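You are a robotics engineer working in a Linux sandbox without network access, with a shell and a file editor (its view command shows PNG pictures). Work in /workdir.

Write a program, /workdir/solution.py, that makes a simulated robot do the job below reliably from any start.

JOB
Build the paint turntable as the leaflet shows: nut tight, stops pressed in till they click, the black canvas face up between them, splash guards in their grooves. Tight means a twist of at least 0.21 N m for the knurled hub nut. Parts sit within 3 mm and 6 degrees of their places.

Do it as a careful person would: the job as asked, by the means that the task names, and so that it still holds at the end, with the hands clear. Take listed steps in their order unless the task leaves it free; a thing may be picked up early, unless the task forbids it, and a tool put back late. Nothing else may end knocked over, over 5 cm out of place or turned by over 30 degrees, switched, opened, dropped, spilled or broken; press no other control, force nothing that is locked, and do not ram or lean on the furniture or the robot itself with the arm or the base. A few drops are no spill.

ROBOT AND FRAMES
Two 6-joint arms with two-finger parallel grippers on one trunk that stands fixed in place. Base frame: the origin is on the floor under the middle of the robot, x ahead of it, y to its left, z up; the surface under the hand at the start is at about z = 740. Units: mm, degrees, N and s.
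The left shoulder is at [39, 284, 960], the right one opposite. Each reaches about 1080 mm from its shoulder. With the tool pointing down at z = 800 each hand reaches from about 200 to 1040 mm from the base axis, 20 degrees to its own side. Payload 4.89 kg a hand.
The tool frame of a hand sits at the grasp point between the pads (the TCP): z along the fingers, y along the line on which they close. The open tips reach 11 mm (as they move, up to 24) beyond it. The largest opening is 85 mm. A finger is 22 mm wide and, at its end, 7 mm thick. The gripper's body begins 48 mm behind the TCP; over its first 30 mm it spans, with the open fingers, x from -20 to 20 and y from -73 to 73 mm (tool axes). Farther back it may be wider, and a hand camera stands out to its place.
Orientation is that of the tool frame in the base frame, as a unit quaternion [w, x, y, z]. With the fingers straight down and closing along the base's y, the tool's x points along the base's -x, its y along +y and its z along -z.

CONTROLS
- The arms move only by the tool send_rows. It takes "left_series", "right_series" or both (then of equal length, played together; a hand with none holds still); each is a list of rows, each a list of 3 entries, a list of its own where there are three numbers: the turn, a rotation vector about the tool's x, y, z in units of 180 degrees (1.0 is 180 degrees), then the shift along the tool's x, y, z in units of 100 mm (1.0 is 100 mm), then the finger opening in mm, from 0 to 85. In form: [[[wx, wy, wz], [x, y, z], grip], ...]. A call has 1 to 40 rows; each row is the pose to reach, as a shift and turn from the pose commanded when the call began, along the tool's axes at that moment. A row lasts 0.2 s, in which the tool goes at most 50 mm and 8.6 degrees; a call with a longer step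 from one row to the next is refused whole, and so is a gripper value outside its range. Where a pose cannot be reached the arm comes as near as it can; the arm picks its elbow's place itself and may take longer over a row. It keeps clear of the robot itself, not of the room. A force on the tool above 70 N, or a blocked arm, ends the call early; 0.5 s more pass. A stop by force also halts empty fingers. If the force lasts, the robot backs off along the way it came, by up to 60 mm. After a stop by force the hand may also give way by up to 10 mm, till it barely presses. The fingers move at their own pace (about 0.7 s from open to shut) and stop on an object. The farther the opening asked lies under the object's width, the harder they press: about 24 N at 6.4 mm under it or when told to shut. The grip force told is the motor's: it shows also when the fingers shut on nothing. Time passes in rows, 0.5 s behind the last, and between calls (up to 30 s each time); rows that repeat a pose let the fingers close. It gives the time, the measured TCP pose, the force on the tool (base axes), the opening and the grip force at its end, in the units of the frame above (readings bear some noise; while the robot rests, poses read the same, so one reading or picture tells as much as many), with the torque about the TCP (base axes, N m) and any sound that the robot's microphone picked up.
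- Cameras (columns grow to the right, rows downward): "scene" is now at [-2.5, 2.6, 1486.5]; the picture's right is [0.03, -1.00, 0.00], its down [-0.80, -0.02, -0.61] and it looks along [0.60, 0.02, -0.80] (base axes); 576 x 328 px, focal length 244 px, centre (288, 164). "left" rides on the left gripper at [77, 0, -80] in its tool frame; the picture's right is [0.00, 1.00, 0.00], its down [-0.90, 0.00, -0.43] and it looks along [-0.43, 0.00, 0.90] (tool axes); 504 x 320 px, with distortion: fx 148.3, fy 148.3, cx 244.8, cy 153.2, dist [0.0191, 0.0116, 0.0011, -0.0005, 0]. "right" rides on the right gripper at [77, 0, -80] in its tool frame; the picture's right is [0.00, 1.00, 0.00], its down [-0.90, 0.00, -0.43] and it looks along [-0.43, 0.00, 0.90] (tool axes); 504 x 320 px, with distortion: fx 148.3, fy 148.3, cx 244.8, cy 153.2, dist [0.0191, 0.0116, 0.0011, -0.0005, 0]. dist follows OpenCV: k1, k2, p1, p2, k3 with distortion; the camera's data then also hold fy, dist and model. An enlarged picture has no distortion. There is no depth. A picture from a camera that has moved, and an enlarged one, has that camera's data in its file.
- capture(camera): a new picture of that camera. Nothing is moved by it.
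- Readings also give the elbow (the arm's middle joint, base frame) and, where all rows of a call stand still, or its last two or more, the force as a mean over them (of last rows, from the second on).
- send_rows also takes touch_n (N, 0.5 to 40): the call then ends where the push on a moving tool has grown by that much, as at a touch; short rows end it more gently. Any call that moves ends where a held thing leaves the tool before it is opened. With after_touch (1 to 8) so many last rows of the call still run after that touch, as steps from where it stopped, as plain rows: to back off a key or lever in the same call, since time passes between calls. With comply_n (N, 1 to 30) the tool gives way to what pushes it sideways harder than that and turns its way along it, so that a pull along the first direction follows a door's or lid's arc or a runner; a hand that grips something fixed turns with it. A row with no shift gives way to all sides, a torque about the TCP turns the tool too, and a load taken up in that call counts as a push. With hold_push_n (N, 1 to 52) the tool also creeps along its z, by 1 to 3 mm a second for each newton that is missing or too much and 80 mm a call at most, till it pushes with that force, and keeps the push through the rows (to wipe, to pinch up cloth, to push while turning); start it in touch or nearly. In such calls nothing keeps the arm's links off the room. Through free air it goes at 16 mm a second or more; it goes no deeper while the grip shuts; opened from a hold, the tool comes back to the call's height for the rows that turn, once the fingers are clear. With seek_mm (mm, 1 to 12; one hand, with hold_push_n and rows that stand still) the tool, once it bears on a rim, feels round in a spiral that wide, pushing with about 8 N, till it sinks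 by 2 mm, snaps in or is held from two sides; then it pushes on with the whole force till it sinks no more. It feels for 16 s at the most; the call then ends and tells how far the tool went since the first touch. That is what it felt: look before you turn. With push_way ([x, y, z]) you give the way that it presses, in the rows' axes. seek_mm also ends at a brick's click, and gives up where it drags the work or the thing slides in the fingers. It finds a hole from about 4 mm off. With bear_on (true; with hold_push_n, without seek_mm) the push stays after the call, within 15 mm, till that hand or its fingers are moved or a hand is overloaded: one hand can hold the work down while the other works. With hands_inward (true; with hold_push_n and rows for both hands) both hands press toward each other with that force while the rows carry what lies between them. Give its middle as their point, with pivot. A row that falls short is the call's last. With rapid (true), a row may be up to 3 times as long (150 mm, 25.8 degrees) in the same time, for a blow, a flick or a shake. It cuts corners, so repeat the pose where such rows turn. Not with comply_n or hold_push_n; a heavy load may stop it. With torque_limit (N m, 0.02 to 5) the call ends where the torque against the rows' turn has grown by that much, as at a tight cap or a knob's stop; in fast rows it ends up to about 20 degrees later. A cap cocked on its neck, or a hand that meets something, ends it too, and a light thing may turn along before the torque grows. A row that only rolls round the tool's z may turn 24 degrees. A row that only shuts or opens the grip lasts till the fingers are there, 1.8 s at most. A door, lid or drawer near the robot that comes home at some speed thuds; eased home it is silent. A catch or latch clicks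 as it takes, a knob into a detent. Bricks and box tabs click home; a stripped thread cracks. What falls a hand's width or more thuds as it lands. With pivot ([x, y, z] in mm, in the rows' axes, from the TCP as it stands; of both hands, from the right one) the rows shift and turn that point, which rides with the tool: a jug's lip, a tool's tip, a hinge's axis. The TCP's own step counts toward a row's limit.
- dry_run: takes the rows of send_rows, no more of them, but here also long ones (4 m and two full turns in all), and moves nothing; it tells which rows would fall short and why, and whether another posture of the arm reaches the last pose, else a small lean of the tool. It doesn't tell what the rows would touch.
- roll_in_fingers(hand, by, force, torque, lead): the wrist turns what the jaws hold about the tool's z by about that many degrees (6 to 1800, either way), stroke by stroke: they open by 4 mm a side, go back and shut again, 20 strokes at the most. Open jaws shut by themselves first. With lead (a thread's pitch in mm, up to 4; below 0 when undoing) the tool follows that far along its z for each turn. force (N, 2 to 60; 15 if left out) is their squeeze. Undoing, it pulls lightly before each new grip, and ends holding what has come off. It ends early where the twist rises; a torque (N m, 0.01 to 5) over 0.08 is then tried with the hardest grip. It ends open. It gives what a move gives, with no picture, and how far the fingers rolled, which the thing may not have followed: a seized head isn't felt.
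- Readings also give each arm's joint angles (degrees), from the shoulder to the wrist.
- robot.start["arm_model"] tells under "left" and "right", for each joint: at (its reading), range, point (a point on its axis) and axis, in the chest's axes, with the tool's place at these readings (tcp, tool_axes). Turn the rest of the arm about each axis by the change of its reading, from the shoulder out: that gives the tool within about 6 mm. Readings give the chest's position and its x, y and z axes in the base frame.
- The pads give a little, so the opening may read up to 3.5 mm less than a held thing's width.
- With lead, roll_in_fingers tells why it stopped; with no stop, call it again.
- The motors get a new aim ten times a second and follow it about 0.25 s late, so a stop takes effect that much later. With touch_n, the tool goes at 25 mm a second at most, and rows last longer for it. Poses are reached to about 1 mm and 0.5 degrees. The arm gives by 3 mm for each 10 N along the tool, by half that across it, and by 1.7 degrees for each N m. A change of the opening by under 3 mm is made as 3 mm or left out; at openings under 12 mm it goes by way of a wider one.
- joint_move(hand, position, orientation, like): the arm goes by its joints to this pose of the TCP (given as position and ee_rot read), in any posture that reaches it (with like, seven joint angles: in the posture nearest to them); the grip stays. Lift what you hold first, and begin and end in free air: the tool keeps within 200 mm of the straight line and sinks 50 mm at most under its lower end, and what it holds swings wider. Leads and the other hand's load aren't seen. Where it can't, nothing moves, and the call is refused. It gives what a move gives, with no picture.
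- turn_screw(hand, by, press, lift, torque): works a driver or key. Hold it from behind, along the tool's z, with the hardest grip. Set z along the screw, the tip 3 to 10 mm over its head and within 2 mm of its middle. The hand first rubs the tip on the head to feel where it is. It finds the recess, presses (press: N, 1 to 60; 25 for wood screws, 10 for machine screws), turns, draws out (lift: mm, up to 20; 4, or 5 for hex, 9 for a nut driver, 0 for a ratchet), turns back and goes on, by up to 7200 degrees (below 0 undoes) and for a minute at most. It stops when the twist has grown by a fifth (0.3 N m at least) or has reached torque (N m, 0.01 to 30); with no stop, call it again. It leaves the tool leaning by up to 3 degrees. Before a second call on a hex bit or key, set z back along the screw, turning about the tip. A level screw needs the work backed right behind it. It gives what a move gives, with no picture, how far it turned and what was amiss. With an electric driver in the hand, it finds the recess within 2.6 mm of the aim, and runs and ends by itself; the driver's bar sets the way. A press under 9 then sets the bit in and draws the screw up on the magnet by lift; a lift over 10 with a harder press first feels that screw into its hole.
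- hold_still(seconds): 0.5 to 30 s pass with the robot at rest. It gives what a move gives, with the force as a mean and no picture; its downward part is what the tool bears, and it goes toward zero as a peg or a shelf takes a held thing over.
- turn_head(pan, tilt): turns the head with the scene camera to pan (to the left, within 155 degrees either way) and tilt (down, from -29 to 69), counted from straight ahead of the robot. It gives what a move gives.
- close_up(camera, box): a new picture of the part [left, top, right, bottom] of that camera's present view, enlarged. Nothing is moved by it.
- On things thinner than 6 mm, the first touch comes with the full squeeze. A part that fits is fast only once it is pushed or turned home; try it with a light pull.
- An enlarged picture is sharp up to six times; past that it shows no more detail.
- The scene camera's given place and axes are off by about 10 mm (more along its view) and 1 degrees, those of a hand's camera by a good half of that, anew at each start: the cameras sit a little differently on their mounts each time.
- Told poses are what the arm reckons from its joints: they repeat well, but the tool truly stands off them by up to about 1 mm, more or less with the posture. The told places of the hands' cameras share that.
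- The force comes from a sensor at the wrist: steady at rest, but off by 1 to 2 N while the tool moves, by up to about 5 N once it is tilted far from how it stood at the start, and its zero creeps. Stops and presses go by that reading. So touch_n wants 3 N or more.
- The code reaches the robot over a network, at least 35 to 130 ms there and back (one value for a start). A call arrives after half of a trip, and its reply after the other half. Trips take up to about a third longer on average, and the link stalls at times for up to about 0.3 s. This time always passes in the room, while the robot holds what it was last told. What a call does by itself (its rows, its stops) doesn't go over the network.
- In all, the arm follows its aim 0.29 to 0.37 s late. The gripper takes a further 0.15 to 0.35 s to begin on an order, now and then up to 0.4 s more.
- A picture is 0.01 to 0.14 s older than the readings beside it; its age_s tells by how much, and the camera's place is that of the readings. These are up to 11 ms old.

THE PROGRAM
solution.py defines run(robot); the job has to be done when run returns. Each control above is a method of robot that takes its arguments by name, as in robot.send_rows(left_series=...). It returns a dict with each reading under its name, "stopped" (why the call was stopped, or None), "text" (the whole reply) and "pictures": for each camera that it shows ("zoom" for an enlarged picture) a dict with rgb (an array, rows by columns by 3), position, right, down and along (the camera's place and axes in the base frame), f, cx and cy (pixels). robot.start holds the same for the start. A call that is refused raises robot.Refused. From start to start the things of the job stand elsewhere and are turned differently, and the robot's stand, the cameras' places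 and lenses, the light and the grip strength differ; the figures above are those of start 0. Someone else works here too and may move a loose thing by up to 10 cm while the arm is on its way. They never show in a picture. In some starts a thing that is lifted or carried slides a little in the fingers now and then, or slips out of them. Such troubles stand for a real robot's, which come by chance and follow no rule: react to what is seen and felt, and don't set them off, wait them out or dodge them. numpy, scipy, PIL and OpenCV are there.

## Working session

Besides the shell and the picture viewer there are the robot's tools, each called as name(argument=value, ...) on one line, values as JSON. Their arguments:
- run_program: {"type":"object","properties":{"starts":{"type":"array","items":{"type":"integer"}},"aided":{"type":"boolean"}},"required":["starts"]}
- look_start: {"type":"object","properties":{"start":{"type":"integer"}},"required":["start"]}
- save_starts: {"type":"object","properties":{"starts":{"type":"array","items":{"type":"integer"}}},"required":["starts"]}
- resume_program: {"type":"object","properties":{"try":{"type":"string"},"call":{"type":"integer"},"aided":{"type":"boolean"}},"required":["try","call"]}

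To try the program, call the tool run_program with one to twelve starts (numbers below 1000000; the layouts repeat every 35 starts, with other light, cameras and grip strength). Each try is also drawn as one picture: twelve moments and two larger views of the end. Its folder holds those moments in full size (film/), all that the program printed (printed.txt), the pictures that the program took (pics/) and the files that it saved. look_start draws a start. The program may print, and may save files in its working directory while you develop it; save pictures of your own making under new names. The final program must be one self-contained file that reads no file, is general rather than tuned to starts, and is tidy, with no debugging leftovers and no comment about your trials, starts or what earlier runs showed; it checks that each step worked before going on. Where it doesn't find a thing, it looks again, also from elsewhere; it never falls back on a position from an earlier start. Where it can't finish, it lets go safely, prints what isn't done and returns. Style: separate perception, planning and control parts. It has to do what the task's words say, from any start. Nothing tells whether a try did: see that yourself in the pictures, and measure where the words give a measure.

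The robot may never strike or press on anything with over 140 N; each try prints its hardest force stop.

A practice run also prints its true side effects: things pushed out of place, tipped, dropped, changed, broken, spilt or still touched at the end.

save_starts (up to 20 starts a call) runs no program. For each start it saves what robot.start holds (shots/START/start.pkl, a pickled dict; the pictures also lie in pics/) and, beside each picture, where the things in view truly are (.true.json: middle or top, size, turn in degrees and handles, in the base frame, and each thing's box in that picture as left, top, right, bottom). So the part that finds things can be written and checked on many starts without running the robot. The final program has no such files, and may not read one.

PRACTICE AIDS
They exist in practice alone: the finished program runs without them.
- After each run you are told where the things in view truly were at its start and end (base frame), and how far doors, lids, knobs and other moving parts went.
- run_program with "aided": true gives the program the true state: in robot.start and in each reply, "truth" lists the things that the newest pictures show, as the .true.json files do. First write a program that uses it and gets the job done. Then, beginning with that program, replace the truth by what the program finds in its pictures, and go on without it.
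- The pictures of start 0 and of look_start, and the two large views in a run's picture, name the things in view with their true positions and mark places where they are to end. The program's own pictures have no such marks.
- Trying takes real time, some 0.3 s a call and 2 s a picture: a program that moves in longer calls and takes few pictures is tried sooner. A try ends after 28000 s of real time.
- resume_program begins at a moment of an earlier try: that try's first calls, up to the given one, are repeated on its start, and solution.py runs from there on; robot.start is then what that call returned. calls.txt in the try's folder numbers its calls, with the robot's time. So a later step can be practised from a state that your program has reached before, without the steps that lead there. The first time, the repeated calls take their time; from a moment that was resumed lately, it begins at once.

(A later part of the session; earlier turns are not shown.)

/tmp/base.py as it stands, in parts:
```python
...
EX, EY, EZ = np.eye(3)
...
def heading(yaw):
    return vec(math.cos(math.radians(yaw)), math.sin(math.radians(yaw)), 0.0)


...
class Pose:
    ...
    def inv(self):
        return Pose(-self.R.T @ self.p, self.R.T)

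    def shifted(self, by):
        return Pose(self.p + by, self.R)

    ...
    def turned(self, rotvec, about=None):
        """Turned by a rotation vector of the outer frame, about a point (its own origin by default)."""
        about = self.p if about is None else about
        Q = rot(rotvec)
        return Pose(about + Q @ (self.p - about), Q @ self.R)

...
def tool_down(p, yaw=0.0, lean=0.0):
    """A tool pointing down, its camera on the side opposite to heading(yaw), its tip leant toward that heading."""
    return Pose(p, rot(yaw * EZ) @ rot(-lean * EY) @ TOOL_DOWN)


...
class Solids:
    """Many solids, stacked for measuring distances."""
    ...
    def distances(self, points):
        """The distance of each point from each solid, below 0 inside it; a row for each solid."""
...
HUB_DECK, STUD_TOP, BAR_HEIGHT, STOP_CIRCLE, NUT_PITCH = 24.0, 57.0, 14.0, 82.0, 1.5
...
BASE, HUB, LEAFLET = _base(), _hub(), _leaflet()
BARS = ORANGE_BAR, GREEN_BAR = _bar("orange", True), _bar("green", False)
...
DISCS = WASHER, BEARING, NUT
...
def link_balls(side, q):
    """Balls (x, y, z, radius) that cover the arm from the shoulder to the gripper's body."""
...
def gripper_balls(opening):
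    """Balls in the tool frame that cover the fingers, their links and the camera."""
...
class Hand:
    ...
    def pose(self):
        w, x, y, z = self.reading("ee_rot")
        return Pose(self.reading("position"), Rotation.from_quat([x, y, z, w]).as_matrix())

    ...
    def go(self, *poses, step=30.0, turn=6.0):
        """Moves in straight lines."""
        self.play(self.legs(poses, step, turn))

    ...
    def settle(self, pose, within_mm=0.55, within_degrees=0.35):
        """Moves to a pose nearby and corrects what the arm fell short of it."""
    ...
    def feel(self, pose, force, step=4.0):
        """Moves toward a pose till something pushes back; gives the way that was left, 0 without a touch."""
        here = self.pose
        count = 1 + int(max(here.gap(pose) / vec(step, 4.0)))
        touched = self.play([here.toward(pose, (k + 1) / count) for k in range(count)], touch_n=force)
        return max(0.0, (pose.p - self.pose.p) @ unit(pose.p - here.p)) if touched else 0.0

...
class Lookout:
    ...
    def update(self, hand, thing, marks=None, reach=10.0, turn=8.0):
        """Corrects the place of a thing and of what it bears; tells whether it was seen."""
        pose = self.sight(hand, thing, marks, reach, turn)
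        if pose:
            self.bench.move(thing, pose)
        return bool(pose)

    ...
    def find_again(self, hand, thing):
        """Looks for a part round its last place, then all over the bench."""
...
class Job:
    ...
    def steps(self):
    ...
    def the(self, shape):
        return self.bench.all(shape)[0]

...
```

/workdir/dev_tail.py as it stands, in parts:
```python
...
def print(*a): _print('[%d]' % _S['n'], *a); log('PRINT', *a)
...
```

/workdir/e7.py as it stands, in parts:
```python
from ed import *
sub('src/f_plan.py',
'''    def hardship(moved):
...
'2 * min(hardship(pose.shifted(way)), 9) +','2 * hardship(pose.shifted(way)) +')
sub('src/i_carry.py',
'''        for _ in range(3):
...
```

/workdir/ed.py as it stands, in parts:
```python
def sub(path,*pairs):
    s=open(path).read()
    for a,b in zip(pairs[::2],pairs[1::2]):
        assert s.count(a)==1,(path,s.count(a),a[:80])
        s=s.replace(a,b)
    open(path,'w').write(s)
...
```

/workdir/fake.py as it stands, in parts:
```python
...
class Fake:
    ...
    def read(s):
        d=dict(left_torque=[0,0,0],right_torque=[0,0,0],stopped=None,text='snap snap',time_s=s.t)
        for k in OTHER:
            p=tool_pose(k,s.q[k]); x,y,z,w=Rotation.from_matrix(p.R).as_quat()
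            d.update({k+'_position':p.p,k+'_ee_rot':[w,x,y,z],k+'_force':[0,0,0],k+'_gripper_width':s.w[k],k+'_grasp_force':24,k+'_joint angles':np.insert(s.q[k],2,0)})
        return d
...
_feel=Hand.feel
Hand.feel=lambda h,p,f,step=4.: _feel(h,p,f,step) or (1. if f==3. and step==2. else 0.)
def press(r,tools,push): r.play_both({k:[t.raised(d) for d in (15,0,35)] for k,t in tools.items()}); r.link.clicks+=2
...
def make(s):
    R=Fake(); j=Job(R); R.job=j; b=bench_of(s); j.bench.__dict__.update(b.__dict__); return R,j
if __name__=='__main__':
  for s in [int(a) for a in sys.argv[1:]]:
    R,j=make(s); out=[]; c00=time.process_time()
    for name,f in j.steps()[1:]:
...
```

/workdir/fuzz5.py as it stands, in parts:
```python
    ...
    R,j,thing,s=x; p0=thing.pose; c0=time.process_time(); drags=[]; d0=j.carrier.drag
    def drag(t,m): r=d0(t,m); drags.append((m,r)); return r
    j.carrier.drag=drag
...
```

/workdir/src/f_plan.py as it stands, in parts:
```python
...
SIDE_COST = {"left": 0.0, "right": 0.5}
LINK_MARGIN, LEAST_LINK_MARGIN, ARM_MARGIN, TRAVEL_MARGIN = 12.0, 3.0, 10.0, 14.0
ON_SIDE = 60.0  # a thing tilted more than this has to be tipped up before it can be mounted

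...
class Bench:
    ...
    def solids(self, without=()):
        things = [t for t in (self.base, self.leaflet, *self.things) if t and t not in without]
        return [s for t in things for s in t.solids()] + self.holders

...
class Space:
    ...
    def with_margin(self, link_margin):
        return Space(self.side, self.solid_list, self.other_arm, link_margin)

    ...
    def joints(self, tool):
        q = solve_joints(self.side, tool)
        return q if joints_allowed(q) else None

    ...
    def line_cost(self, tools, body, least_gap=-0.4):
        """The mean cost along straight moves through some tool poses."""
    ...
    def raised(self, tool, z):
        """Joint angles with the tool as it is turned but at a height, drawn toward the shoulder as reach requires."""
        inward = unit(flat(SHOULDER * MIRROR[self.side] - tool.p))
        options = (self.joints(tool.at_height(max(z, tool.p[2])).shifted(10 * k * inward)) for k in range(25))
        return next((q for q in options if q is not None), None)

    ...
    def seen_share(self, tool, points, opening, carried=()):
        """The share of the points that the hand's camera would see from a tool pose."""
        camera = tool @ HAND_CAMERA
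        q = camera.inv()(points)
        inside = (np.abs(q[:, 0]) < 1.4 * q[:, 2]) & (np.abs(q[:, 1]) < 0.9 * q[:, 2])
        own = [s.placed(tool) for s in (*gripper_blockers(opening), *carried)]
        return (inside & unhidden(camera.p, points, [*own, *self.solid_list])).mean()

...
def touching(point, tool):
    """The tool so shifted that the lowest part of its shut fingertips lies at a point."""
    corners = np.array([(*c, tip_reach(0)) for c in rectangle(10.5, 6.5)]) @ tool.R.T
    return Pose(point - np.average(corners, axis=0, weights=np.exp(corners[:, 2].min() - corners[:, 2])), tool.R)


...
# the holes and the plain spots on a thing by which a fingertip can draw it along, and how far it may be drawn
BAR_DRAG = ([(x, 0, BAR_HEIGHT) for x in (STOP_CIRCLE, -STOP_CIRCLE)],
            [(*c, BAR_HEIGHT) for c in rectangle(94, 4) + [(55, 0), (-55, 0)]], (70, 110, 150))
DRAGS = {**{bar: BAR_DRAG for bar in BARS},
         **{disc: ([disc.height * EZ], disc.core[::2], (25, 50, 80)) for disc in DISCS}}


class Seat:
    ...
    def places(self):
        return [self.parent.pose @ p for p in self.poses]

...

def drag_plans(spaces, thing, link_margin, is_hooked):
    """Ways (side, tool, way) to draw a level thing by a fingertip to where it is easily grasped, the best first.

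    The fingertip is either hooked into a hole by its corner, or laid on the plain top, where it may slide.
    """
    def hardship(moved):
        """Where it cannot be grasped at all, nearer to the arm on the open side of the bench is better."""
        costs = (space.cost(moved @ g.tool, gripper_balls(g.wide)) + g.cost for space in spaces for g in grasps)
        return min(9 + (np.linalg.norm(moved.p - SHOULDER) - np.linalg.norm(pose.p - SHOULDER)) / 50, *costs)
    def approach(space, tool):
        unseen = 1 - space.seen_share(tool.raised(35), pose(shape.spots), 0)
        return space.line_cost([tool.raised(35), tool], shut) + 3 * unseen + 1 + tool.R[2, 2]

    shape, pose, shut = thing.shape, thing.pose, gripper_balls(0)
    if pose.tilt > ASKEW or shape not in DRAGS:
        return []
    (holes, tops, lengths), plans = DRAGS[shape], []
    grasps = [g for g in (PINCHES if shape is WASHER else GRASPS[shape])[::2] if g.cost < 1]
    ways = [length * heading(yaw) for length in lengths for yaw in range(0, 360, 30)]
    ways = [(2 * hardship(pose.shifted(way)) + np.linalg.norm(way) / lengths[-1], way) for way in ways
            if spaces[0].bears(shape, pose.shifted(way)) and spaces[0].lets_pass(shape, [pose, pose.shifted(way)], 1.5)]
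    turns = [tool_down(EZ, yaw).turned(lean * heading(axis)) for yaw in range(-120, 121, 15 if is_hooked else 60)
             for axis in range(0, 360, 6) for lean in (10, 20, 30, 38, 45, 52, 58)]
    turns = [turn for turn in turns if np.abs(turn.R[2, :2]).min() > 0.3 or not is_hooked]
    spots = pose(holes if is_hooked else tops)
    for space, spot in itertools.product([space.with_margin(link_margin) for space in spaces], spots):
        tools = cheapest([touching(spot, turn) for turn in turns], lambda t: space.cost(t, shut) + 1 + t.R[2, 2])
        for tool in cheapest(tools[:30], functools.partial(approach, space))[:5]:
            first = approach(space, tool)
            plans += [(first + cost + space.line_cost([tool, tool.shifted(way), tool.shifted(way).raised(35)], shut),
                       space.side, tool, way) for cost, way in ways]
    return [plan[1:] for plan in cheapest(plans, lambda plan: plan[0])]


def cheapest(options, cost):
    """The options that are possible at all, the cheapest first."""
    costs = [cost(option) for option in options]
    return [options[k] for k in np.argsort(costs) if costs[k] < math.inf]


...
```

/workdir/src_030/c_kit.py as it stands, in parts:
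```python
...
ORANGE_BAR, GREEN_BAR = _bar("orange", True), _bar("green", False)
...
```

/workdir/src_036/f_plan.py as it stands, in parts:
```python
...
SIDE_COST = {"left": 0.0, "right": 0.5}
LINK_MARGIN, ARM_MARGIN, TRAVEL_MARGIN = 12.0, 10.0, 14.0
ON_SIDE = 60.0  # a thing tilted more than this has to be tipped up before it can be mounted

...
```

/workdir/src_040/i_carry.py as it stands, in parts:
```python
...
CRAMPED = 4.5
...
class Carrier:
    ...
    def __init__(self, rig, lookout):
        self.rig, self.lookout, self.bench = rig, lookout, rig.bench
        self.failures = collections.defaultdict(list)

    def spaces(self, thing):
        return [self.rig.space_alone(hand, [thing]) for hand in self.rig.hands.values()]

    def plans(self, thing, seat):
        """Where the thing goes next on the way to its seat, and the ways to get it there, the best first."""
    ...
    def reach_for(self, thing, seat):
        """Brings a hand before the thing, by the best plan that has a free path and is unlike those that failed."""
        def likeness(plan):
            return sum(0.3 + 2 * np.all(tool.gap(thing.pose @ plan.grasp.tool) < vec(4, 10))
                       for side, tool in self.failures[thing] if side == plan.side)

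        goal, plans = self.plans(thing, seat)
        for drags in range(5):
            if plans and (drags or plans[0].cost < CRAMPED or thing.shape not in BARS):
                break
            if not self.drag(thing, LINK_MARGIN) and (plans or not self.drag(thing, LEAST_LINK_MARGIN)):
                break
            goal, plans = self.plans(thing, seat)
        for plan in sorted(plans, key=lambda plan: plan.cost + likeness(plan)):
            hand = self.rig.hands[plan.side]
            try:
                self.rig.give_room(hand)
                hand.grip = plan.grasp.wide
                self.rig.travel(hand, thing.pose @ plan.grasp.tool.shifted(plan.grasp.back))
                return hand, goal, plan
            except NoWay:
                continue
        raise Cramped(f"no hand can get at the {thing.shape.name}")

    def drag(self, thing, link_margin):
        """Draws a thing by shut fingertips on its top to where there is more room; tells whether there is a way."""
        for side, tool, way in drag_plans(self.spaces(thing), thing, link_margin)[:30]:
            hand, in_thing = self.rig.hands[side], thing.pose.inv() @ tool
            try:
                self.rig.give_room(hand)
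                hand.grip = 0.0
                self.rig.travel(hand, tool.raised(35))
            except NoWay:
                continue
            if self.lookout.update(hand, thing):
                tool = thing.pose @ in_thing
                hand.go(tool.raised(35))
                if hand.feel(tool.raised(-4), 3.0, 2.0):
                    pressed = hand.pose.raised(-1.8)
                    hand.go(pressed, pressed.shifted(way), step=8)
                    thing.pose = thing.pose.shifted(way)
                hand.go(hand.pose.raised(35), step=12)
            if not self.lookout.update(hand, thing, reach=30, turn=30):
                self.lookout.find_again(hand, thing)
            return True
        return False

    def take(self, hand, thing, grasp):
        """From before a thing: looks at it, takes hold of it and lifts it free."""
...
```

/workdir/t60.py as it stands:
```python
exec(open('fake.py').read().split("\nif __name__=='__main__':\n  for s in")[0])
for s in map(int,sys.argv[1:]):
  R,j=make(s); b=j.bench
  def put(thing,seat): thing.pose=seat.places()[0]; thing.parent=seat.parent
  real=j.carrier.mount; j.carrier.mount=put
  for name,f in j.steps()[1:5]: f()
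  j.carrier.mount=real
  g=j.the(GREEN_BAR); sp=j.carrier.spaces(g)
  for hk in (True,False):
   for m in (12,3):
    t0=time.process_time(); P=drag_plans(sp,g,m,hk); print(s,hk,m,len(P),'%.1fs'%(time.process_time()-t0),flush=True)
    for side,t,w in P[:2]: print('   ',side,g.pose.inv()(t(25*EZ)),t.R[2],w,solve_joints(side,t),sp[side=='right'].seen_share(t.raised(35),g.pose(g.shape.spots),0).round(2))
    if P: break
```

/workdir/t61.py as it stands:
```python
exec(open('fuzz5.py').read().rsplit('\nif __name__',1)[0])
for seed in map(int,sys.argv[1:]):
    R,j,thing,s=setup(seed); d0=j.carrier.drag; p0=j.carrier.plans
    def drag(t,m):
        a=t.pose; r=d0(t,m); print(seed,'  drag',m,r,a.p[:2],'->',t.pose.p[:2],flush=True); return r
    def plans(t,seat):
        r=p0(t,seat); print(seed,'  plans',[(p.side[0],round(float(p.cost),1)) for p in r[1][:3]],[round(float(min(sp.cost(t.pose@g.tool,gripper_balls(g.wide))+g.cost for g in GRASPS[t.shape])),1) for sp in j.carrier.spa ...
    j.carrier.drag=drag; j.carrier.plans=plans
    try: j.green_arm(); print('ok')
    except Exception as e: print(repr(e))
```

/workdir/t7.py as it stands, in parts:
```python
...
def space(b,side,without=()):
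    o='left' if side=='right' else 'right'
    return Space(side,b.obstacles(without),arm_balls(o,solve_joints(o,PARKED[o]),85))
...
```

```bash
cd /workdir && grep -n "LEAST_LINK_MARGIN\|LINK_MARGIN" src/*.py && python3 - <<'P'
from ed import *
sub('src/f_plan.py',
'''LINK_MARGIN, LEAST_LINK_MARGIN, ARM_MARGIN, TRAVEL_MARGIN = 12.0, 3.0, 10.0, 14.0
''','''LINK_MARGIN, ARM_MARGIN, TRAVEL_MARGIN = 12.0, 10.0, 14.0
''',
'''BAR_DRAG = ([(x, 0, BAR_HEIGHT) for x in (STOP_CIRCLE, -STOP_CIRCLE)],''',
'''BAR_DRAG = ([(x, 0, BAR_HEIGHT - 2) for x in (STOP_CIRCLE, -STOP_CIRCLE)],''',
'''         **{disc: ([disc.height * EZ], disc.core[::2], (25, 50, 80)) for disc in DISCS}}
''','''         **{disc: ([(disc.height - 1.5) * EZ], disc.core[::2], (25, 50, 80)) for disc in DISCS}}
# hooked or not, and the margin for the arm's links; the last one uses up the padding of the links and the leaflet
DragStyle = collections.namedtuple("DragStyle", "is_hooked link_margin")
DRAG_STYLES = [DragStyle(*style) for style in itertools.product((True, False), (LINK_MARGIN, 3.0))] + [DragStyle(True, -4)]
''',
'def drag_plans(spaces, thing, link_margin, is_hooked):','def drag_plans(spaces, thing, is_hooked, link_margin):')
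sub('src/f_plan.py',
'''DragStyle = collections.namedtuple("DragStyle", "is_hooked link_margin")
DRAG_STYLES = [DragStyle(*style) for style in itertools.product((True, False), (LINK_MARGIN, 3.0))] + [DragStyle(True, -4)]
''','''DRAG_STYLES = [(True, LINK_MARGIN), (False, LINK_MARGIN), (True, 3.0), (False, 3.0), (True, -4.0)]
''')
sub('src/i_carry.py',
'''        self.failures = collections.defaultdict(list)
''','''        self.failures, self.slippery = collections.defaultdict(list), set()
''',
'''        for drags in range(5):
            if plans and (drags or plans[0].cost < CRAMPED or thing.shape not in BARS):
                break
            if not self.drag(thing, LINK_MARGIN) and (plans or not self.drag(thing, LEAST_LINK_MARGIN)):
                break
''','''        for drags in range(6):
            if plans and (drags or plans[0].cost < CRAMPED or thing.shape not in BARS):
                break
            styles = sorted(DRAG_STYLES[:2] if plans else DRAG_STYLES, key=lambda s: thing in self.slippery and not s[0])
            if not any(self.drag(thing, *style) for style in styles):
                break
''',
'''    def drag(self, thing, link_margin):
        """Draws a thing by shut fingertips on its top to where there is more room; tells whether there is a way."""
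        for side, tool, way in drag_plans(self.spaces(thing), thing, link_margin)[:30]:
''','''    def drag(self, thing, is_hooked, link_margin):
        """Draws a thing by shut fingertips to where there is more room; tells whether there is a way."""
        for side, tool, way in drag_plans(self.spaces(thing), thing, is_hooked, link_margin)[:30]:
''',
'''                hand.go(tool.raised(35))
                if hand.feel(tool.raised(-4), 3.0, 2.0):
''','''                hand.go(tool.raised(35))
                hand.settle(tool.raised(9))
                if hand.feel(tool.raised(-5), 3.0, 1.5):
''',
'''            if not self.lookout.update(hand, thing, reach=30, turn=30):
                self.lookout.find_again(hand, thing)
            return True
''','''            if not self.lookout.update(hand, thing, reach=30, turn=30):
                self.lookout.find_again(hand, thing)
            if np.linalg.norm((thing.pose @ in_thing).p - tool.p) < np.linalg.norm(way) / 3:
                self.slippery.add(thing)
            return True
''')
sub('fake.py','f==3. and step==2.','f==3. and step==1.5')
sub('t60.py','''  for hk in (True,False):
   for m in (12,3):
    t0=time.process_time(); P=drag_plans(sp,g,m,hk)''','''  for hk,m in DRAG_STYLES:
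    t0=time.process_time(); P=drag_plans(sp,g,hk,m)''',"    if P: break","    if P and hk: break")
sub('t61.py','''    def drag(t,m):
        a=t.pose; r=d0(t,m)''','''    def drag(t,*m):
        a=t.pose; r=d0(t,*m)''')
sub('fuzz5.py','def drag(t,m): r=d0(t,m); drags.append((m,r)); return r','def drag(t,*m): r=d0(t,*m); drags.extend([m]*r); return r')
P
(python3 t60.py 24 27 8 21 > /tmp/a.txt 2>&1 & python3 t60.py 33 17 20 29 > /tmp/b.txt 2>&1; wait); cat /tmp/a.txt /tmp/b.txt; grep -n "Hand.feel\|feel(" src/*.py
```

```text
src/f_plan.py:9:LINK_MARGIN, LEAST_LINK_MARGIN, ARM_MARGIN, TRAVEL_MARGIN = 12.0, 3.0, 10.0, 14.0
src/f_plan.py:95:    def __init__(self, side, solids, other_arm, link_margin=LINK_MARGIN):
src/i_carry.py:104:            if not self.drag(thing, LINK_MARGIN) and (plans or not self.drag(thing, LEAST_LINK_MARGIN)):
24 True 12.0 0 3.7s
24 False 12.0 0 7.5s
24 True 3.0 0 3.3s
24 False 3.0 0 7.6s
24 True -4.0 0 3.2s
27 True 12.0 1 6.6s
    left [83.42  9.6  19.5 ] [-0.52  0.34 -0.79] [60.62 35.    0.  ] [ 19.08  73.54  39.47 138.22  60.58 -79.2 ] 0.81
8 True 12.0 8 3.9s
    right [82.52  9.21 20.2 ] [ 0.44 -0.55 -0.71] [-75.  129.9   0. ] [ 15.53  74.54  39.11 132.93 131.49 -66.83] 0.06
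    right [85.9   8.53 20.  ] [ 0.32 -0.72 -0.62] [-75.  129.9   0. ] [ 16.94  76.25  40.3  139.23 138.14 -53.29] 0.08
21 True 12.0 41 6.6s
    right [80.15  9.49 19.48] [-0.53  0.31 -0.79] [-55.    95.26   0.  ] [ 15.77  66.29  51.03 128.19 126.64 102.16] 1.0
    right [82.98 10.61 18.  ] [-0.39  0.31 -0.87] [-55.    95.26   0.  ] [ 13.85  66.31  46.45 118.57 119.48 117.32] 0.92
33 True 12.0 0 2.6s
33 False 12.0 0 5.7s
33 True 3.0 0 3.4s
33 False 3.0 10 7.5s
    right [-95.69  -5.53  21.64] [-0.35  0.61 -0.71] [-75.  129.9   0. ] [ 14.81  81.74  22.42 118.85 133.03 129.  ] 0.97
    right [-95.69  -5.53  21.64] [ 0.35 -0.61 -0.71] [-75.  129.9   0. ] [ 14.81  81.74  22.42 118.85 133.03 -51.  ] 0.06
33 True -4.0 0 2.8s
17 True 12.0 14 3.6s
    right [74.94  5.17 20.65] [-0.59  0.39 -0.71] [-129.9   75.     0. ] [ 16.6   78.89  31.81 138.23 127.12  82.2 ] 1.0
    right [79.35  9.49 19.41] [-0.32  0.63 -0.71] [-129.9   75.     0. ] [ 16.46  77.64  34.73 139.98 127.06 112.04] 1.0
20 True 12.0 1 5.0s
    left [-79.68  10.45  17.97] [-0.37 -0.33 -0.87] [-60.62  35.     0.  ] [ 17.79  72.83  39.04 141.75  92.89  47.02] 1.0
29 True 12.0 10 5.0s
    right [80.21  9.54 19.5 ] [-0.52  0.34 -0.79] [-75.  129.9   0. ] [ 14.35  73.97  32.69 109.51 127.91 118.37] 1.0
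    right [83.28  9.9  19.23] [-0.41  0.46 -0.79] [-75.  129.9   0. ] [ 14.36  73.28  34.19 110.3  127.91 133.38] 0.92
src/g_control.py:132:    def feel(self, pose, force, step=4.0):
src/i_carry.py:133:                if hand.feel(tool.raised(-5), 3.0, 1.5):
src/i_carry.py:156:            short = hand.feel(tool.raised(-5), 4.0, 1.0)
src/i_carry.py:160:        elif hand.feel(tool, 5.0) < 2.0:
src/j_job.py:104:            if hand.feel(tool, 4.0, 3.0) > 3:
src/j_job.py:136:            if hand.feel(tool, 5.0) > 2:
src/j_job.py:266:                    hand.feel(hand.pose.raised(TABLE_Z - 3 - hand.load.pose.p[2]), 4.0)
```

```bash
cd /workdir && cat > t65.py <<'P'
exec(open('fake.py').read().split("\nif __name__=='__main__':\n  for s in")[0])
for s in map(int,sys.argv[1:]):
  R,j=make(s); b=j.bench
  def put(thing,seat): thing.pose=seat.places()[0]; thing.parent=seat.parent
  real=j.carrier.mount; j.carrier.mount=put
  for name,f in j.steps()[1:5]: f()
  g=j.the(GREEN_BAR); space=j.carrier.spaces(g)[1].with_margin(0); shut=gripper_balls(0)
  turns=[(tool_down(EZ,yaw).turned(lean*heading(axis)),(yaw,axis,lean)) for yaw in range(-120,121,15) for axis in range(0,360,6) for lean in (10,20,30,38,45,52,58)]
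  turns=[t for t in turns if np.abs(t[0].R[2,:2]).min()>.3]
  out=[]
  for t,k in turns:
      tool=touching(g.pose((-82,0,12)),t); q=space.joints(tool)
      if q is None: continue
      gaps=space.gaps(q,shut); out.append((gaps.min(),k,tool,q,np.sort(gaps)[:3],np.argsort(gaps)[:3]))
  out.sort(key=lambda o:-o[0])
  for o in out[:6]:
    tool=o[2]; print(o[1],tool.R[2],o[3:])
    print('   up',[np.round(space.gaps(space.joints(tool.raised(h)),shut).min(),1) for h in (0,17,35)])
    for a in (90,120,150): print('   way',a,[np.round(space.gaps(space.joints(tool.shifted(h*heading(a))),shut).min(),1) if space.joints(tool.shifted(h*heading(a))) is not None else None for h in (5,10,22,44,70,110,150)])
    L=link_balls('right',o[3]); d=Solids([b.leaflet.solids()[0]]).distances(L[:,:3])[0]-L[:,3]; print('   ball',d.argmin(),d.min(), (b.leaflet.pose@LEAFLET.solids[0].pose).inv()(L[d.argmin(),:3]))
P
python3 t65.py 33 24
```

```text
(0, 216, 52) [-0.46 -0.64 -0.62] (array([ 15.56,  86.48,  18.54, 129.1 , 137.6 ,   4.81]), array([-5.34, -0.84, 13.95]), array([ 2, 12,  0]))
   up [np.float64(-5.3), np.float64(1.2), np.float64(7.6)]
   way 90 [np.float64(-5.3), np.float64(-5.7), np.float64(-8.9), None, None, None, None]
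   way 120 [np.float64(-2.1), np.float64(1.1), np.float64(8.5), np.float64(3.0), np.float64(3.2), np.float64(14.0), np.float64(-9.3)]
   way 150 [np.float64(-1.7), np.float64(0.6), np.float64(6.2), np.float64(-13.1), np.float64(-24.3), np.float64(6.3), np.float64(-8.6)]
   ball 11 -0.839370438569695 [-212.22  -87.86   42.66]
(-15, 216, 52) [-0.61 -0.5  -0.62] (array([ 15.46,  85.31,  20.94, 130.43, 137.55,  19.68]), array([-5.52, -1.02, 13.97]), array([ 2, 12,  0]))
   up [np.float64(-5.5), np.float64(2.9), np.float64(10.0)]
   way 90 [np.float64(-2.2), np.float64(-2.1), np.float64(-3.2), None, None, None, None]
   way 120 [np.float64(-1.7), np.float64(2.1), np.float64(11.0), np.float64(9.7), np.float64(11.2), np.float64(8.0), np.float64(-6.6)]
   way 150 [np.float64(-3.2), np.float64(-0.9), np.float64(4.6), np.float64(-9.0), np.float64(-10.2), np.float64(-1.1), np.float64(-17.1)]
   ball 24 -1.0183933145480424 [106.52  11.51  42.48]
(-90, 216, 52) [-0.64  0.46 -0.62] (array([ 15.4 ,  84.47,  22.73, 131.45, 137.53,  94.6 ]), array([-6.71, -2.21, 13.94]), array([ 2, 12,  0]))
   up [np.float64(-6.7), np.float64(1.7), np.float64(10.5)]
   way 90 [np.float64(-2.4), np.float64(0.4), np.float64(0.2), None, None, None, None]
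   way 120 [np.float64(-2.9), np.float64(0.9), np.float64(10.1), np.float64(13.9), np.float64(11.2), np.float64(13.9), np.float64(5.0)]
   way 150 [np.float64(-4.4), np.float64(-2.1), np.float64(2.8), np.float64(1.1), np.float64(-5.7), np.float64(-15.7), np.float64(-11.7)]
   ball 24 -2.209499853732673 [104.31  10.89  41.29]
(90, 216, 52) [ 0.64 -0.46 -0.62] (array([ 15.4 ,  84.47,  22.73, 131.45, 137.53, -85.4 ]), array([-6.71, -2.21, 13.94]), array([ 2, 12,  0]))
   up [np.float64(-6.7), np.float64(1.7), np.float64(10.5)]
   way 90 [np.float64(-2.4), np.float64(0.4), np.float64(0.2), None, None, None, None]
   way 120 [np.float64(-2.9), np.float64(0.9), np.float64(10.1), np.float64(13.9), np.float64(13.9), np.float64(13.9), np.float64(13.9)]
   way 150 [np.float64(-4.4), np.float64(-2.1), np.float64(2.8), np.float64(1.1), np.float64(-5.7), np.float64(-15.7), np.float64(-11.7)]
   ball 24 -2.209499853732673 [104.31  10.89  41.29]
(-15, 216, 45) [-0.55 -0.44 -0.71] (array([ 14.1 ,  83.35,  20.65, 124.44, 131.  ,  21.39]), array([-6.76, -2.26, 13.34]), array([ 2, 12,  3]))
   up [np.float64(-6.8), np.float64(1.5), np.float64(7.0)]
   way 90 [np.float64(-3.8), np.float64(-3.7), np.float64(-4.8), None, None, None, None]
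   way 120 [np.float64(-3.0), np.float64(0.7), np.float64(9.4), np.float64(11.0), np.float64(13.9), np.float64(13.9), np.float64(-8.8)]
   way 150 [np.float64(-4.5), np.float64(-2.2), np.float64(3.2), np.float64(-6.2), np.float64(-14.1), np.float64(8.7), np.float64(-12.4)]
   ball 24 -2.264561536871838 [112.67 -23.02  41.24]
(0, 216, 45) [-0.42 -0.57 -0.71] (array([ 14.21,  84.51,  18.26, 123.13, 131.04,   6.52]), array([-6.78, -2.28, 13.93]), array([ 2, 12,  0]))
   up [np.float64(-6.8), np.float64(-1.0), np.float64(4.6)]
   way 90 [np.float64(-6.8), np.float64(-7.2), None, None, None, None, None]
   way 120 [np.float64(-3.5), np.float64(-0.3), np.float64(7.1), np.float64(6.6), np.float64(0.8), np.float64(13.9), np.float64(-3.2)]
   way 150 [np.float64(-2.9), np.float64(-0.7), np.float64(4.8), np.float64(-9.5), np.float64(-29.3), np.float64(2.7), np.float64(-4.2)]
   ball 11 -2.2837056405237064 [-210.29 -107.86   41.22]
(-15, 210, 52) [-0.56 -0.56 -0.62] (array([ 15.37,  80.03,  30.66, 128.6 , 139.68,  22.03]), array([-7.11, -5.03, -2.61]), array([ 2,  3, 12]))
   up [np.float64(-7.1), np.float64(0.4), np.float64(7.1)]
   way 90 [np.float64(-5.6), np.float64(-5.2), np.float64(-4.6), np.float64(-5.8), None, None, None]
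   way 120 [np.float64(-3.3), np.float64(-0.6), np.float64(5.6), np.float64(14.0), np.float64(14.0), np.float64(14.0), np.float64(0.3)]
   way 150 [np.float64(-4.9), np.float64(-2.8), np.float64(2.4), np.float64(12.0), np.float64(-4.9), np.float64(-0.4), np.float64(0.1)]
   ball 24 -2.60835119102218 [147.32  -0.92  40.89]
(-15, 210, 58) [-0.6  -0.6  -0.53] (array([ 16.45,  82.6 ,  29.3 , 132.45, 145.53,  20.54]), array([-8.15, -3.65, -1.68]), array([ 2, 12,  3]))
   up [np.float64(-8.2), np.float64(-2.5), np.float64(3.3)]
   way 90 [np.float64(-7.7), np.float64(-7.3), np.float64(-6.9), np.float64(-9.0), None, None, None]
   way 120 [np.float64(-5.4), np.float64(-2.7), np.float64(2.7), np.float64(6.1), np.float64(10.2), np.float64(7.2), np.float64(-0.5)]
   way 150 [np.float64(-5.6), np.float64(-3.4), np.float64(1.9), np.float64(4.5), np.float64(-6.4), np.float64(-0.5), np.float64(-4.2)]
   ball 9 -3.6505813769162643 [-211.39 -139.01   39.85]
(0, 210, 45) [-0.35 -0.61 -0.71] (array([ 14.05,  78.72,  29.28, 123.36, 132.84,   8.  ]), array([-8.21, -7.23, -3.71]), array([ 2,  3, 12]))
   up [np.float64(-8.2), np.float64(-1.6), np.float64(5.4)]
   way 90 [np.float64(-7.7), np.float64(-8.0), np.float64(-8.7), np.float64(-10.7), None, None, None]
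   way 120 [np.float64(-5.2), np.float64(-2.5), np.float64(3.9), np.float64(13.9), np.float64(13.9), np.float64(13.9), np.float64(8.2)]
   way 150 [np.float64(-6.1), np.float64(-4.0), np.float64(1.1), np.float64(10.5), np.float64(-5.3), np.float64(-19.8), np.float64(7.7)]
   ball 24 -3.714554471180655 [155.81 -32.44  39.79]
(0, 210, 52) [-0.39 -0.68 -0.62] (array([ 15.47,  80.83,  29.05, 127.7 , 139.71,   7.16]), array([-8.23, -6.74, -3.65]), array([ 2,  3, 12]))
   up [np.float64(-8.2), np.float64(-2.3), np.float64(4.4)]
   way 90 [np.float64(-7.8), np.float64(-7.5), np.float64(-7.3), np.float64(-9.8), None, None, None]
   way 120 [np.float64(-5.5), np.float64(-2.9), np.float64(3.4), np.float64(13.9), np.float64(13.9), np.float64(13.9), np.float64(10.3)]
   way 150 [np.float64(-4.0), np.float64(-1.4), np.float64(3.8), np.float64(13.4), np.float64(-8.7), np.float64(-13.9), np.float64(5.6)]
   ball 9 -3.6546038361958466 [-211.08 -153.95   39.77]
(-90, 210, 52) [-0.68  0.39 -0.62] (array([ 15.32,  79.42,  31.96, 129.35, 139.67,  96.95]), array([-8.23, -3.73, -3.06]), array([ 2, 12,  3]))
   up [np.float64(-8.2), np.float64(0.1), np.float64(8.7)]
   way 90 [np.float64(-3.9), np.float64(-3.3), np.float64(-2.4), np.float64(-2.8), np.float64(-10.9), None, None]
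   way 120 [np.float64(-4.5), np.float64(-0.7), np.float64(7.7), np.float64(13.9), np.float64(13.9), np.float64(-7.4), np.float64(12.4)]
   way 150 [np.float64(-6.1), np.float64(-3.9), np.float64(1.3), np.float64(6.0), np.float64(5.0), np.float64(-8.1), np.float64(-13.0)]
   ball 24 -3.733989791219095 [145.11  -1.71  39.77]
(90, 210, 52) [ 0.68 -0.39 -0.62] (array([ 15.32,  79.42,  31.96, 129.35, 139.67, -83.05]), array([-8.23, -3.73, -3.06]), array([ 2, 12,  3]))
   up [np.float64(-8.2), np.float64(0.1), np.float64(8.7)]
   way 90 [np.float64(-3.9), np.float64(-3.3), np.float64(-2.4), np.float64(-2.8), np.float64(-10.9), None, None]
   way 120 [np.float64(-4.5), np.float64(-0.7), np.float64(7.7), np.float64(13.9), np.float64(13.9), np.float64(13.9), np.float64(13.9)]
   way 150 [np.float64(-6.1), np.float64(-3.9), np.float64(1.3), np.float64(6.0), np.float64(5.0), np.float64(-8.1), np.float64(-13.0)]
   ball 24 -3.733989791219095 [145.11  -1.71  39.77]
```

```bash
cd /workdir && python3 - <<'P'
from ed import *
sub('src/f_plan.py',
'''    turns = [tool_down(EZ, yaw).turned(lean * heading(axis)) for yaw in range(-120, 121, 15 if is_hooked else 60)
             for axis in range(0, 360, 6) for lean in (10, 20, 30, 38, 45, 52, 58)]
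''','''    turns = [tool_down(EZ, yaw).turned(lean * heading(axis)) for yaw in range(-120, 121, 15 if is_hooked else 60)
             for axis in range(0, 360, 3) for lean in (10, 20, 30, 38, 45, 50, 56)]
''',
'''        unseen = 1 - space.seen_share(tool.raised(35), pose(shape.spots), 0)
        return space.line_cost([tool.raised(35), tool], shut) + 3 * unseen + 1 + tool.R[2, 2]
''','''        unseen = 1 - space.seen_share(tool.raised(35), pose(shape.spots), 0)
        if unseen > 0.5:
            return math.inf
        return space.line_cost([tool.raised(35), tool], shut) + 3 * unseen + 1 + tool.R[2, 2]
''',
"cheapest(tools[:30], functools","cheapest(tools[:120], functools")
P
(python3 t60.py 24 27 8 21 > /tmp/a.txt 2>&1 & python3 t60.py 33 17 20 29 > /tmp/b.txt 2>&1; wait); cat /tmp/a.txt /tmp/b.txt
```

```text
24 True 12.0 0 6.0s
24 False 12.0 0 16.0s
24 True 3.0 0 5.8s
24 False 3.0 1 15.5s
    right [-96.16  -4.47  22.71] [-0.45  0.62 -0.64] [-35.    60.62   0.  ] [ 15.57  78.11  31.33 119.35 139.27 131.01] 0.83
24 True -4.0 1 6.4s
    right [-84.33  -8.63  20.51] [-0.42  0.64 -0.64] [-35.    60.62   0.  ] [ 15.06  79.06  30.69 123.61 138.54 128.78] 0.86
27 True 12.0 4 11.6s
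    left [83.42  9.6  19.5 ] [-0.52  0.34 -0.79] [60.62 35.    0.  ] [ 19.08  73.54  39.47 138.22  60.58 -79.2 ] 0.81
    left [83.81 10.6  17.91] [-0.35  0.35 -0.87] [60.62 35.    0.  ] [ 22.05  73.15  37.07 134.7   72.09 -79.04] 0.86
8 True 12.0 0 6.5s
8 False 12.0 40 17.1s
    right [89.37  2.33 21.56] [-0.7   0.07 -0.71] [-75.  129.9   0. ] [ 16.01  73.3   41.45 133.62 131.64  68.78] 1.0
    right [89.34  3.23 20.55] [-0.61  0.06 -0.79] [-75.  129.9   0. ] [ 14.43  71.88  40.44 128.35 124.93  69.36] 1.0
8 True 3.0 7 6.7s
    right [82.16 10.07 19.12] [-0.39  0.48 -0.79] [-75.  129.9   0. ] [ 13.97  73.24  37.86 127.44 124.8  113.82] 1.0
    right [77.24  6.42 21.27] [-0.7   0.31 -0.64] [-75.  129.9   0. ] [ 16.42  75.9   40.17 140.66 135.02  81.1 ] 1.0
21 True 12.0 42 10.9s
    right [80.15  9.49 19.48] [-0.53  0.31 -0.79] [-55.    95.26   0.  ] [ 15.77  66.29  51.03 128.19 126.64 102.16] 1.0
    right [80.1   8.51 20.6 ] [-0.63  0.32 -0.71] [-55.    95.26   0.  ] [ 17.59  68.96  48.27 126.51 134.23 103.82] 1.0
33 True 12.0 0 5.8s
33 False 12.0 0 12.6s
33 True 3.0 0 5.4s
33 False 3.0 10 13.5s
    right [-89.39  -2.02  21.43] [-0.71  0.04 -0.71] [-75.  129.9   0. ] [ 14.77  81.69  23.25 122.31 132.19  68.02] 1.0
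    right [-89.62  -1.37  22.06] [-0.76  0.04 -0.64] [-75.  129.9   0. ] [ 15.77  83.07  23.36 125.87 137.03  67.25] 1.0
33 True -4.0 6 6.1s
    right [-83.78  -9.69  19.41] [-0.32  0.63 -0.71] [-75.  129.9   0. ] [ 14.22  82.96  21.   121.81 132.02 127.31] 0.97
    right [-83.78  -9.69  19.41] [-0.32  0.63 -0.71] [-55.    95.26   0.  ] [ 14.22  82.96  21.   121.81 132.02 127.31] 0.97
17 True 12.0 14 7.3s
    right [74.94  5.17 20.65] [-0.59  0.39 -0.71] [-129.9   75.     0. ] [ 16.6   78.89  31.81 138.23 127.12  82.2 ] 1.0
    right [79.35  9.49 19.41] [-0.32  0.63 -0.71] [-129.9   75.     0. ] [ 16.46  77.64  34.73 139.98 127.06 112.04] 1.0
20 True 12.0 2 11.6s
    left [-79.68  10.45  17.97] [-0.37 -0.33 -0.87] [-60.62  35.     0.  ] [ 17.79  72.83  39.04 141.75  92.89  47.02] 1.0
    left [-79.71  10.51  17.91] [-0.35 -0.35 -0.87] [-60.62  35.     0.  ] [ 17.32  72.56  39.65 142.19  91.16  47.01] 1.0
29 True 12.0 11 8.6s
    right [77.96  7.73 20.6 ] [-0.63  0.32 -0.71] [-75.  129.9   0. ] [ 15.79  71.89  42.48 125.38 133.92 101.34] 1.0
    right [80.3   9.59 19.49] [-0.5   0.36 -0.79] [-75.  129.9   0. ] [ 14.29  72.36  36.7  114.27 127.69 117.51] 1.0
```

```bash
cd /workdir && python3 - <<'P'
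from ed import *
sub('src/i_carry.py',
"self.failures, self.slippery = collections.defaultdict(list), set()","self.failures, self.vain_drags = collections.defaultdict(list), collections.Counter()",
"key=lambda s: thing in self.slippery and not s[0])","key=lambda s: self.vain_drags[thing, s[0]])",
"                self.slippery.add(thing)\n","                self.vain_drags[thing, is_hooked] += 1\n")
P
sed -n 94,145p src/i_carry.py; (timeout 500 python3 fuzz5.py 0 10 > /tmp/a.txt 2>&1 & timeout 500 python3 fake.py 33 24 > /tmp/b.txt 2>&1; wait); cat /tmp/a.txt /tmp/b.txt
```

```text
    def reach_for(self, thing, seat):
        """Brings a hand before the thing, by the best plan that has a free path and is unlike those that failed."""
        def likeness(plan):
            return sum(0.3 + 2 * np.all(tool.gap(thing.pose @ plan.grasp.tool) < vec(4, 10))
                       for side, tool in self.failures[thing] if side == plan.side)

        goal, plans = self.plans(thing, seat)
        for drags in range(6):
            if plans and (drags or plans[0].cost < CRAMPED or thing.shape not in BARS):
                break
            styles = sorted(DRAG_STYLES[:2] if plans else DRAG_STYLES, key=lambda s: self.vain_drags[thing, s[0]])
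            if not any(self.drag(thing, *style) for style in styles):
                break
            goal, plans = self.plans(thing, seat)
        for plan in sorted(plans, key=lambda plan: plan.cost + likeness(plan)):
            hand = self.rig.hands[plan.side]
            try:
                self.rig.give_room(hand)
                hand.grip = plan.grasp.wide
                self.rig.travel(hand, thing.pose @ plan.grasp.tool.shifted(plan.grasp.back))
                return hand, goal, plan
            except NoWay:
                continue
        raise Cramped(f"no hand can get at the {thing.shape.name}")

    def drag(self, thing, is_hooked, link_margin):
        """Draws a thing by shut fingertips to where there is more room; tells whether there is a way."""
        for side, tool, way in drag_plans(self.spaces(thing), thing, is_hooked, link_margin)[:30]:
            hand, in_thing = self.rig.hands[side], thing.pose.inv() @ tool
            try:
                self.rig.give_room(hand)
                hand.grip = 0.0
                self.rig.travel(hand, tool.raised(35))
            except NoWay:
                continue
            if self.lookout.update(hand, thing):
                tool = thing.pose @ in_thing
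                hand.go(tool.raised(35))
                hand.settle(tool.raised(9))
                if hand.feel(tool.raised(-5), 3.0, 1.5):
                    pressed = hand.pose.raised(-1.8)
                    hand.go(pressed, pressed.shifted(way), step=8)
                    thing.pose = thing.pose.shifted(way)
                hand.go(hand.pose.raised(35), step=12)
            if not self.lookout.update(hand, thing, reach=30, turn=30):
                self.lookout.find_again(hand, thing)
            if np.linalg.norm((thing.pose @ in_thing).p - tool.p) < np.linalg.norm(way) / 3:
                self.vain_drags[thing, is_hooked] += 1
            return True
        return False

    def take(self, hand, thing, grasp):
0 L 25 [1067. -171.] -18 leaf [ 631. -207.] ok [(True, 12.0)] t 56 cpu 11
1 L 17 [ 993. -148.] 9 leaf [ 698. -198.] ok [] t 27 cpu 2
2 L 25 [ 975. -150.] 45 leaf [ 631. -207.] ok [(True, 12.0)] t 42 cpu 13
3 L 25 [ 966. -151.] -11 leaf [ 631. -207.] ok [] t 27 cpu 2
4 L 22 [1007. -132.] -41 leaf [ 682. -217.] ok [] t 28 cpu 2
5 L 22 [1051. -181.] 28 leaf [ 682. -217.] ok [(True, 12.0)] t 44 cpu 8
6 L 15 [1025.  -64.] 16 leaf [ 685. -100.] ok [] t 32 cpu 2
7 L 27 [1065.  -54.] -11 leaf [613. -99.] ok [] t 28 cpu 2
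8 L 22 [1078. -202.] 157 leaf [ 682. -217.] ok [(True, 12.0)] t 57 cpu 9
9 L 15 [973. -72.] 129 leaf [ 685. -100.] ok [] t 27 cpu 1
33 23+3 21+3 20+3 20+3 65+37 21+1 21+2 27+1 89+5 33+6 78+11 25+1 173+14 | total 624+91
24 23+4 21+3 20+2 21+2 75+50 21+2 21+2 27+1 88+6 33+8 78+12 24+1 171+9 | total 633+103
```

```bash
cd /workdir && cat runs/044*/printed.txt | tail -12; grep -n "def update" -A28 src/h_look.py; grep -n "def find_again" -A60 src/h_look.py
```

```text
40 (0, 0) slopes [-43.  45. -78.] touch at -3.4 end -3.8 f [ 0.4 -0.6  2.5] way [-9.6 11.5] hole moved [-8.8  9.7] bar [1056. -180.] -4 0
40 (2, 1) slopes [-43.  45. -78.] touch at -2.0 end -3.7 f [ 0.5 -0.7  0.2] way [-13.    7.5] hole moved [-9.8  7.9] bar [1046. -175.] -6 0
-40 (0, 0) slopes [-52. -34. -78.] touch at -2.5 end -3.2 f [ 0.2 -0.5  2.8] way [-9.6 11.5] hole moved [-9.4  9.3] bar [1036. -170.] -9 0
-40 (-2, -1) slopes [-52. -34. -78.] touch at -1.4 end -1.7 f [1.9 0.4 2.6] way [-14.8   2.6] hole moved [-16.   2.] bar [1020. -168.] -9 0
40 (-1, 2.5) slopes [-43.  45. -78.] touch at -2.9 end -4.0 f [ 1.3 -0.3  2.2] way [-13.    7.5] hole moved [-13.5   8.8] bar [1006. -162.] -11 0
40 (1.5, -2.5) slopes [-43.  45. -78.] touch at -2.3 end -4.0 f [ 0.  -0.3  0.3] way [-9.6 11.5] hole moved [-7.7  7.4] bar [ 998. -156.] -12 0
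40 (3, 2) slopes [-43.  45. -78.] touch at -1.8 end -1.9 f [ 1.4 -1.4  3.4] way [-13.    7.5] hole moved [-13.   8.] bar [ 985. -148.] -12 0
25 (0, 0) slopes [-53.  32. -78.] touch at -1.5 end -2.2 f [-0.2 -1.4  0.8] way [-10.4  59.1] hole moved [-10.8  58. ] bar [ 965. -114.] -30 0
198:    def update(self, hand, thing, marks=None, reach=10.0, turn=8.0):
199-        """Corrects the place of a thing and of what it bears; tells whether it was seen."""
200-        pose = self.sight(hand, thing, marks, reach, turn)
201-        if pose:
202-            self.bench.move(thing, pose)
203-        return bool(pose)
204-
205-    def sights_from_above(self, hand, thing, distance, **limits):
206-        """The poses in which a thing is seen from one side after the other."""
207-        points = thing.pose(thing.shape.outline)
208-        for yaw in (0, -70, 70):
209-            tools = poses_facing(points.mean(axis=0), distance, yaw * MIRROR[hand.side][1])
210-            try:
211-                self.rig.move_to_see(hand, tools, thing.pose(thing.shape.spots) + EZ, [thing])
212-            except NoWay:
213-                continue
214-            yield from filter(None, [self.sight(hand, thing, **limits)])
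215-
216:    def update_cross(self, hand):
217-        """Finds how the cross stands, which turns freely on the spindle."""
218-        (hub,), (orange,), (green,), (canvas,) = map(self.bench.all, (HUB, ORANGE_BAR, GREEN_BAR, CANVAS))
219-        guide = canvas if canvas.parent else green
220-        for _ in range(2):
221-            for pose in self.sights_from_above(hand, guide, 235, turn=30):
222-                self.bench.move(hub, pose @ guide.pose.inv() @ hub.pose)
223-                if guide is green and self.update(hand, orange):
224-                    self.bench.move(green, pose)
225-                return
226-            self.find_base(hand)
227-        raise Missing("the cross is not to be seen")
228-
229-    def confirm(self, hand, thing):
230-        """Tells whether a thing is seen to lie where it was set down, and notes how.
231-
232-        A canvas that lies aslant on a stop still shows most of its edges, so more is asked of its fit.
233-        """
234-        least = 0.68 if thing.shape is CANVAS else CONFIRMED
235-        looks = itertools.chain([self.sight(hand, thing, least=least)],
236-                                self.sights_from_above(hand, thing, 150 + thing.shape.radius, least=least))
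237-        for pose in filter(None, looks):
238-            if np.all(pose.gap(thing.pose) < vec(3.0, 6.0)):
239-                self.bench.move(thing, pose)
240-                return True
241-        return False
242-
243-    def find_base(self, hand):
244-        """Looks for the base from above, after it was not where it had been."""
317:    def find_again(self, hand, thing):
318-        """Looks for a part round its last place, then all over the bench."""
319-        last, thing.parent, hand.grip = thing.pose, None, 85.0
320-
321-        def views():
322-            for yaw in (0, -90, 90):
323-                yield from self.view_table(hand, last.at_height(TABLE_Z).p, yaw, (140, 150), [thing])
324-            yield from self.bench_views(hand)
325-
326-        for view, point in views():
327-            tried = []
328-            for pose in self.resting_poses(view, thing, point, 280):
329-                if len(tried) < 2 and all(pose.gap(other)[0] > 40 for other in tried):
330-                    thing.pose = pose
331-                    if self.examine(hand, thing):
332-                        return self.check_leaflet(thing)
333-                    thing.pose = last
334-                    tried.append(pose)
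335-        raise Missing(f"the {thing.shape.name} is gone or lies so that it cannot be taken")
336-
337-    def check_leaflet(self, thing):
338-        """Looks at the leaflet again if a part has come to lie by it."""
339-        hand = self.rig.hands["left"]
340-        if Solids(self.bench.leaflet.solids()).distances(thing.pose(thing.shape.outline)).min() < 50:
341-            self.rig.give_room(hand)
342-            self.measure_leaflet(hand)
343-
344-    def measure_load(self, hand):
345-        """Measures how the held thing sits in the fingers; tells whether that could be seen."""
346-        thing = hand.load
347-        pose = {CANVAS: self.held_canvas, GUARD: self.held_guard}.get(thing.shape, self.held_part)(hand)
348-        if pose:
349-            thing.pose, hand.hold = pose, hand.pose.inv() @ pose
350-        return bool(pose)
351-
352-    def held_part(self, hand):
353-        """One view tells a part's depth poorly, so that is taken from the grasp unless it is seen to have slid."""
354-        thing, tool = hand.load, hand.pose
355-        view = self.look_at(hand, thing.pose(thing.shape.outline), 8)
356-        spin = 3.0 if thing.shape is HUB else 0.5
357-        firm, loose = vec(4, 2, 0.05, 0.2, 0.3 + thing.shape.radius / 60, spin), vec(4, 1, 3, 2, 5, spin)
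358-        fit = refine(view, thing.shape, thing.pose, firm, (), 2.0, tool.R)
359-        freed = refine(view, thing.shape, fit.pose, loose, (), 2.5, tool.R)
360-        if fit.support < max(0.8, freed.support - 0.04) or fit.pose.gap(thing.pose)[0] > 2.0:
361-            fit = slid_fit(fit, thing, tool, loose, (0, 6, -6, 14, -14), 2.5)
362-        return fit.pose if fit.support > CONFIRMED else None
363-
364-    def held_canvas(self, hand):
365-        """The camera of the hand that holds the canvas sees it edge on, so the other one looks from above."""
366-        return next(self.sights_from_above(self.rig.other(hand), hand.load, 235, reach=25, turn=30), None)
367-
368-    def held_guard(self, hand):
369-        """The other hand's camera sees the guard's face, and how that stands to the posts in the same picture."""
370-        guard, base, watcher = hand.load, self.bench.base, self.rig.other(hand)
371-        rim, in_plane = guard.pose(GUARD.edges[::5, :3]), vec(8, 0.05, 8, 0.05, 10, 0.05)
372-        tools = poses_before_face(rim.mean(axis=0), guard.pose.R[:, 1], watcher.pose)
373-        self.rig.move_to_see(watcher, tools, rim, [guard])
374-        view, others = self.look(watcher, rim, 32), self.bench.solids([guard])
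375-        self.rig.park(watcher)
376-        posts = refine(view, BASE, base.pose, vec(2, 2, 2, 0.2, 0.2, 0.2), self.bench.solids([base]))
377-        if posts.support > CONFIRMED:
```

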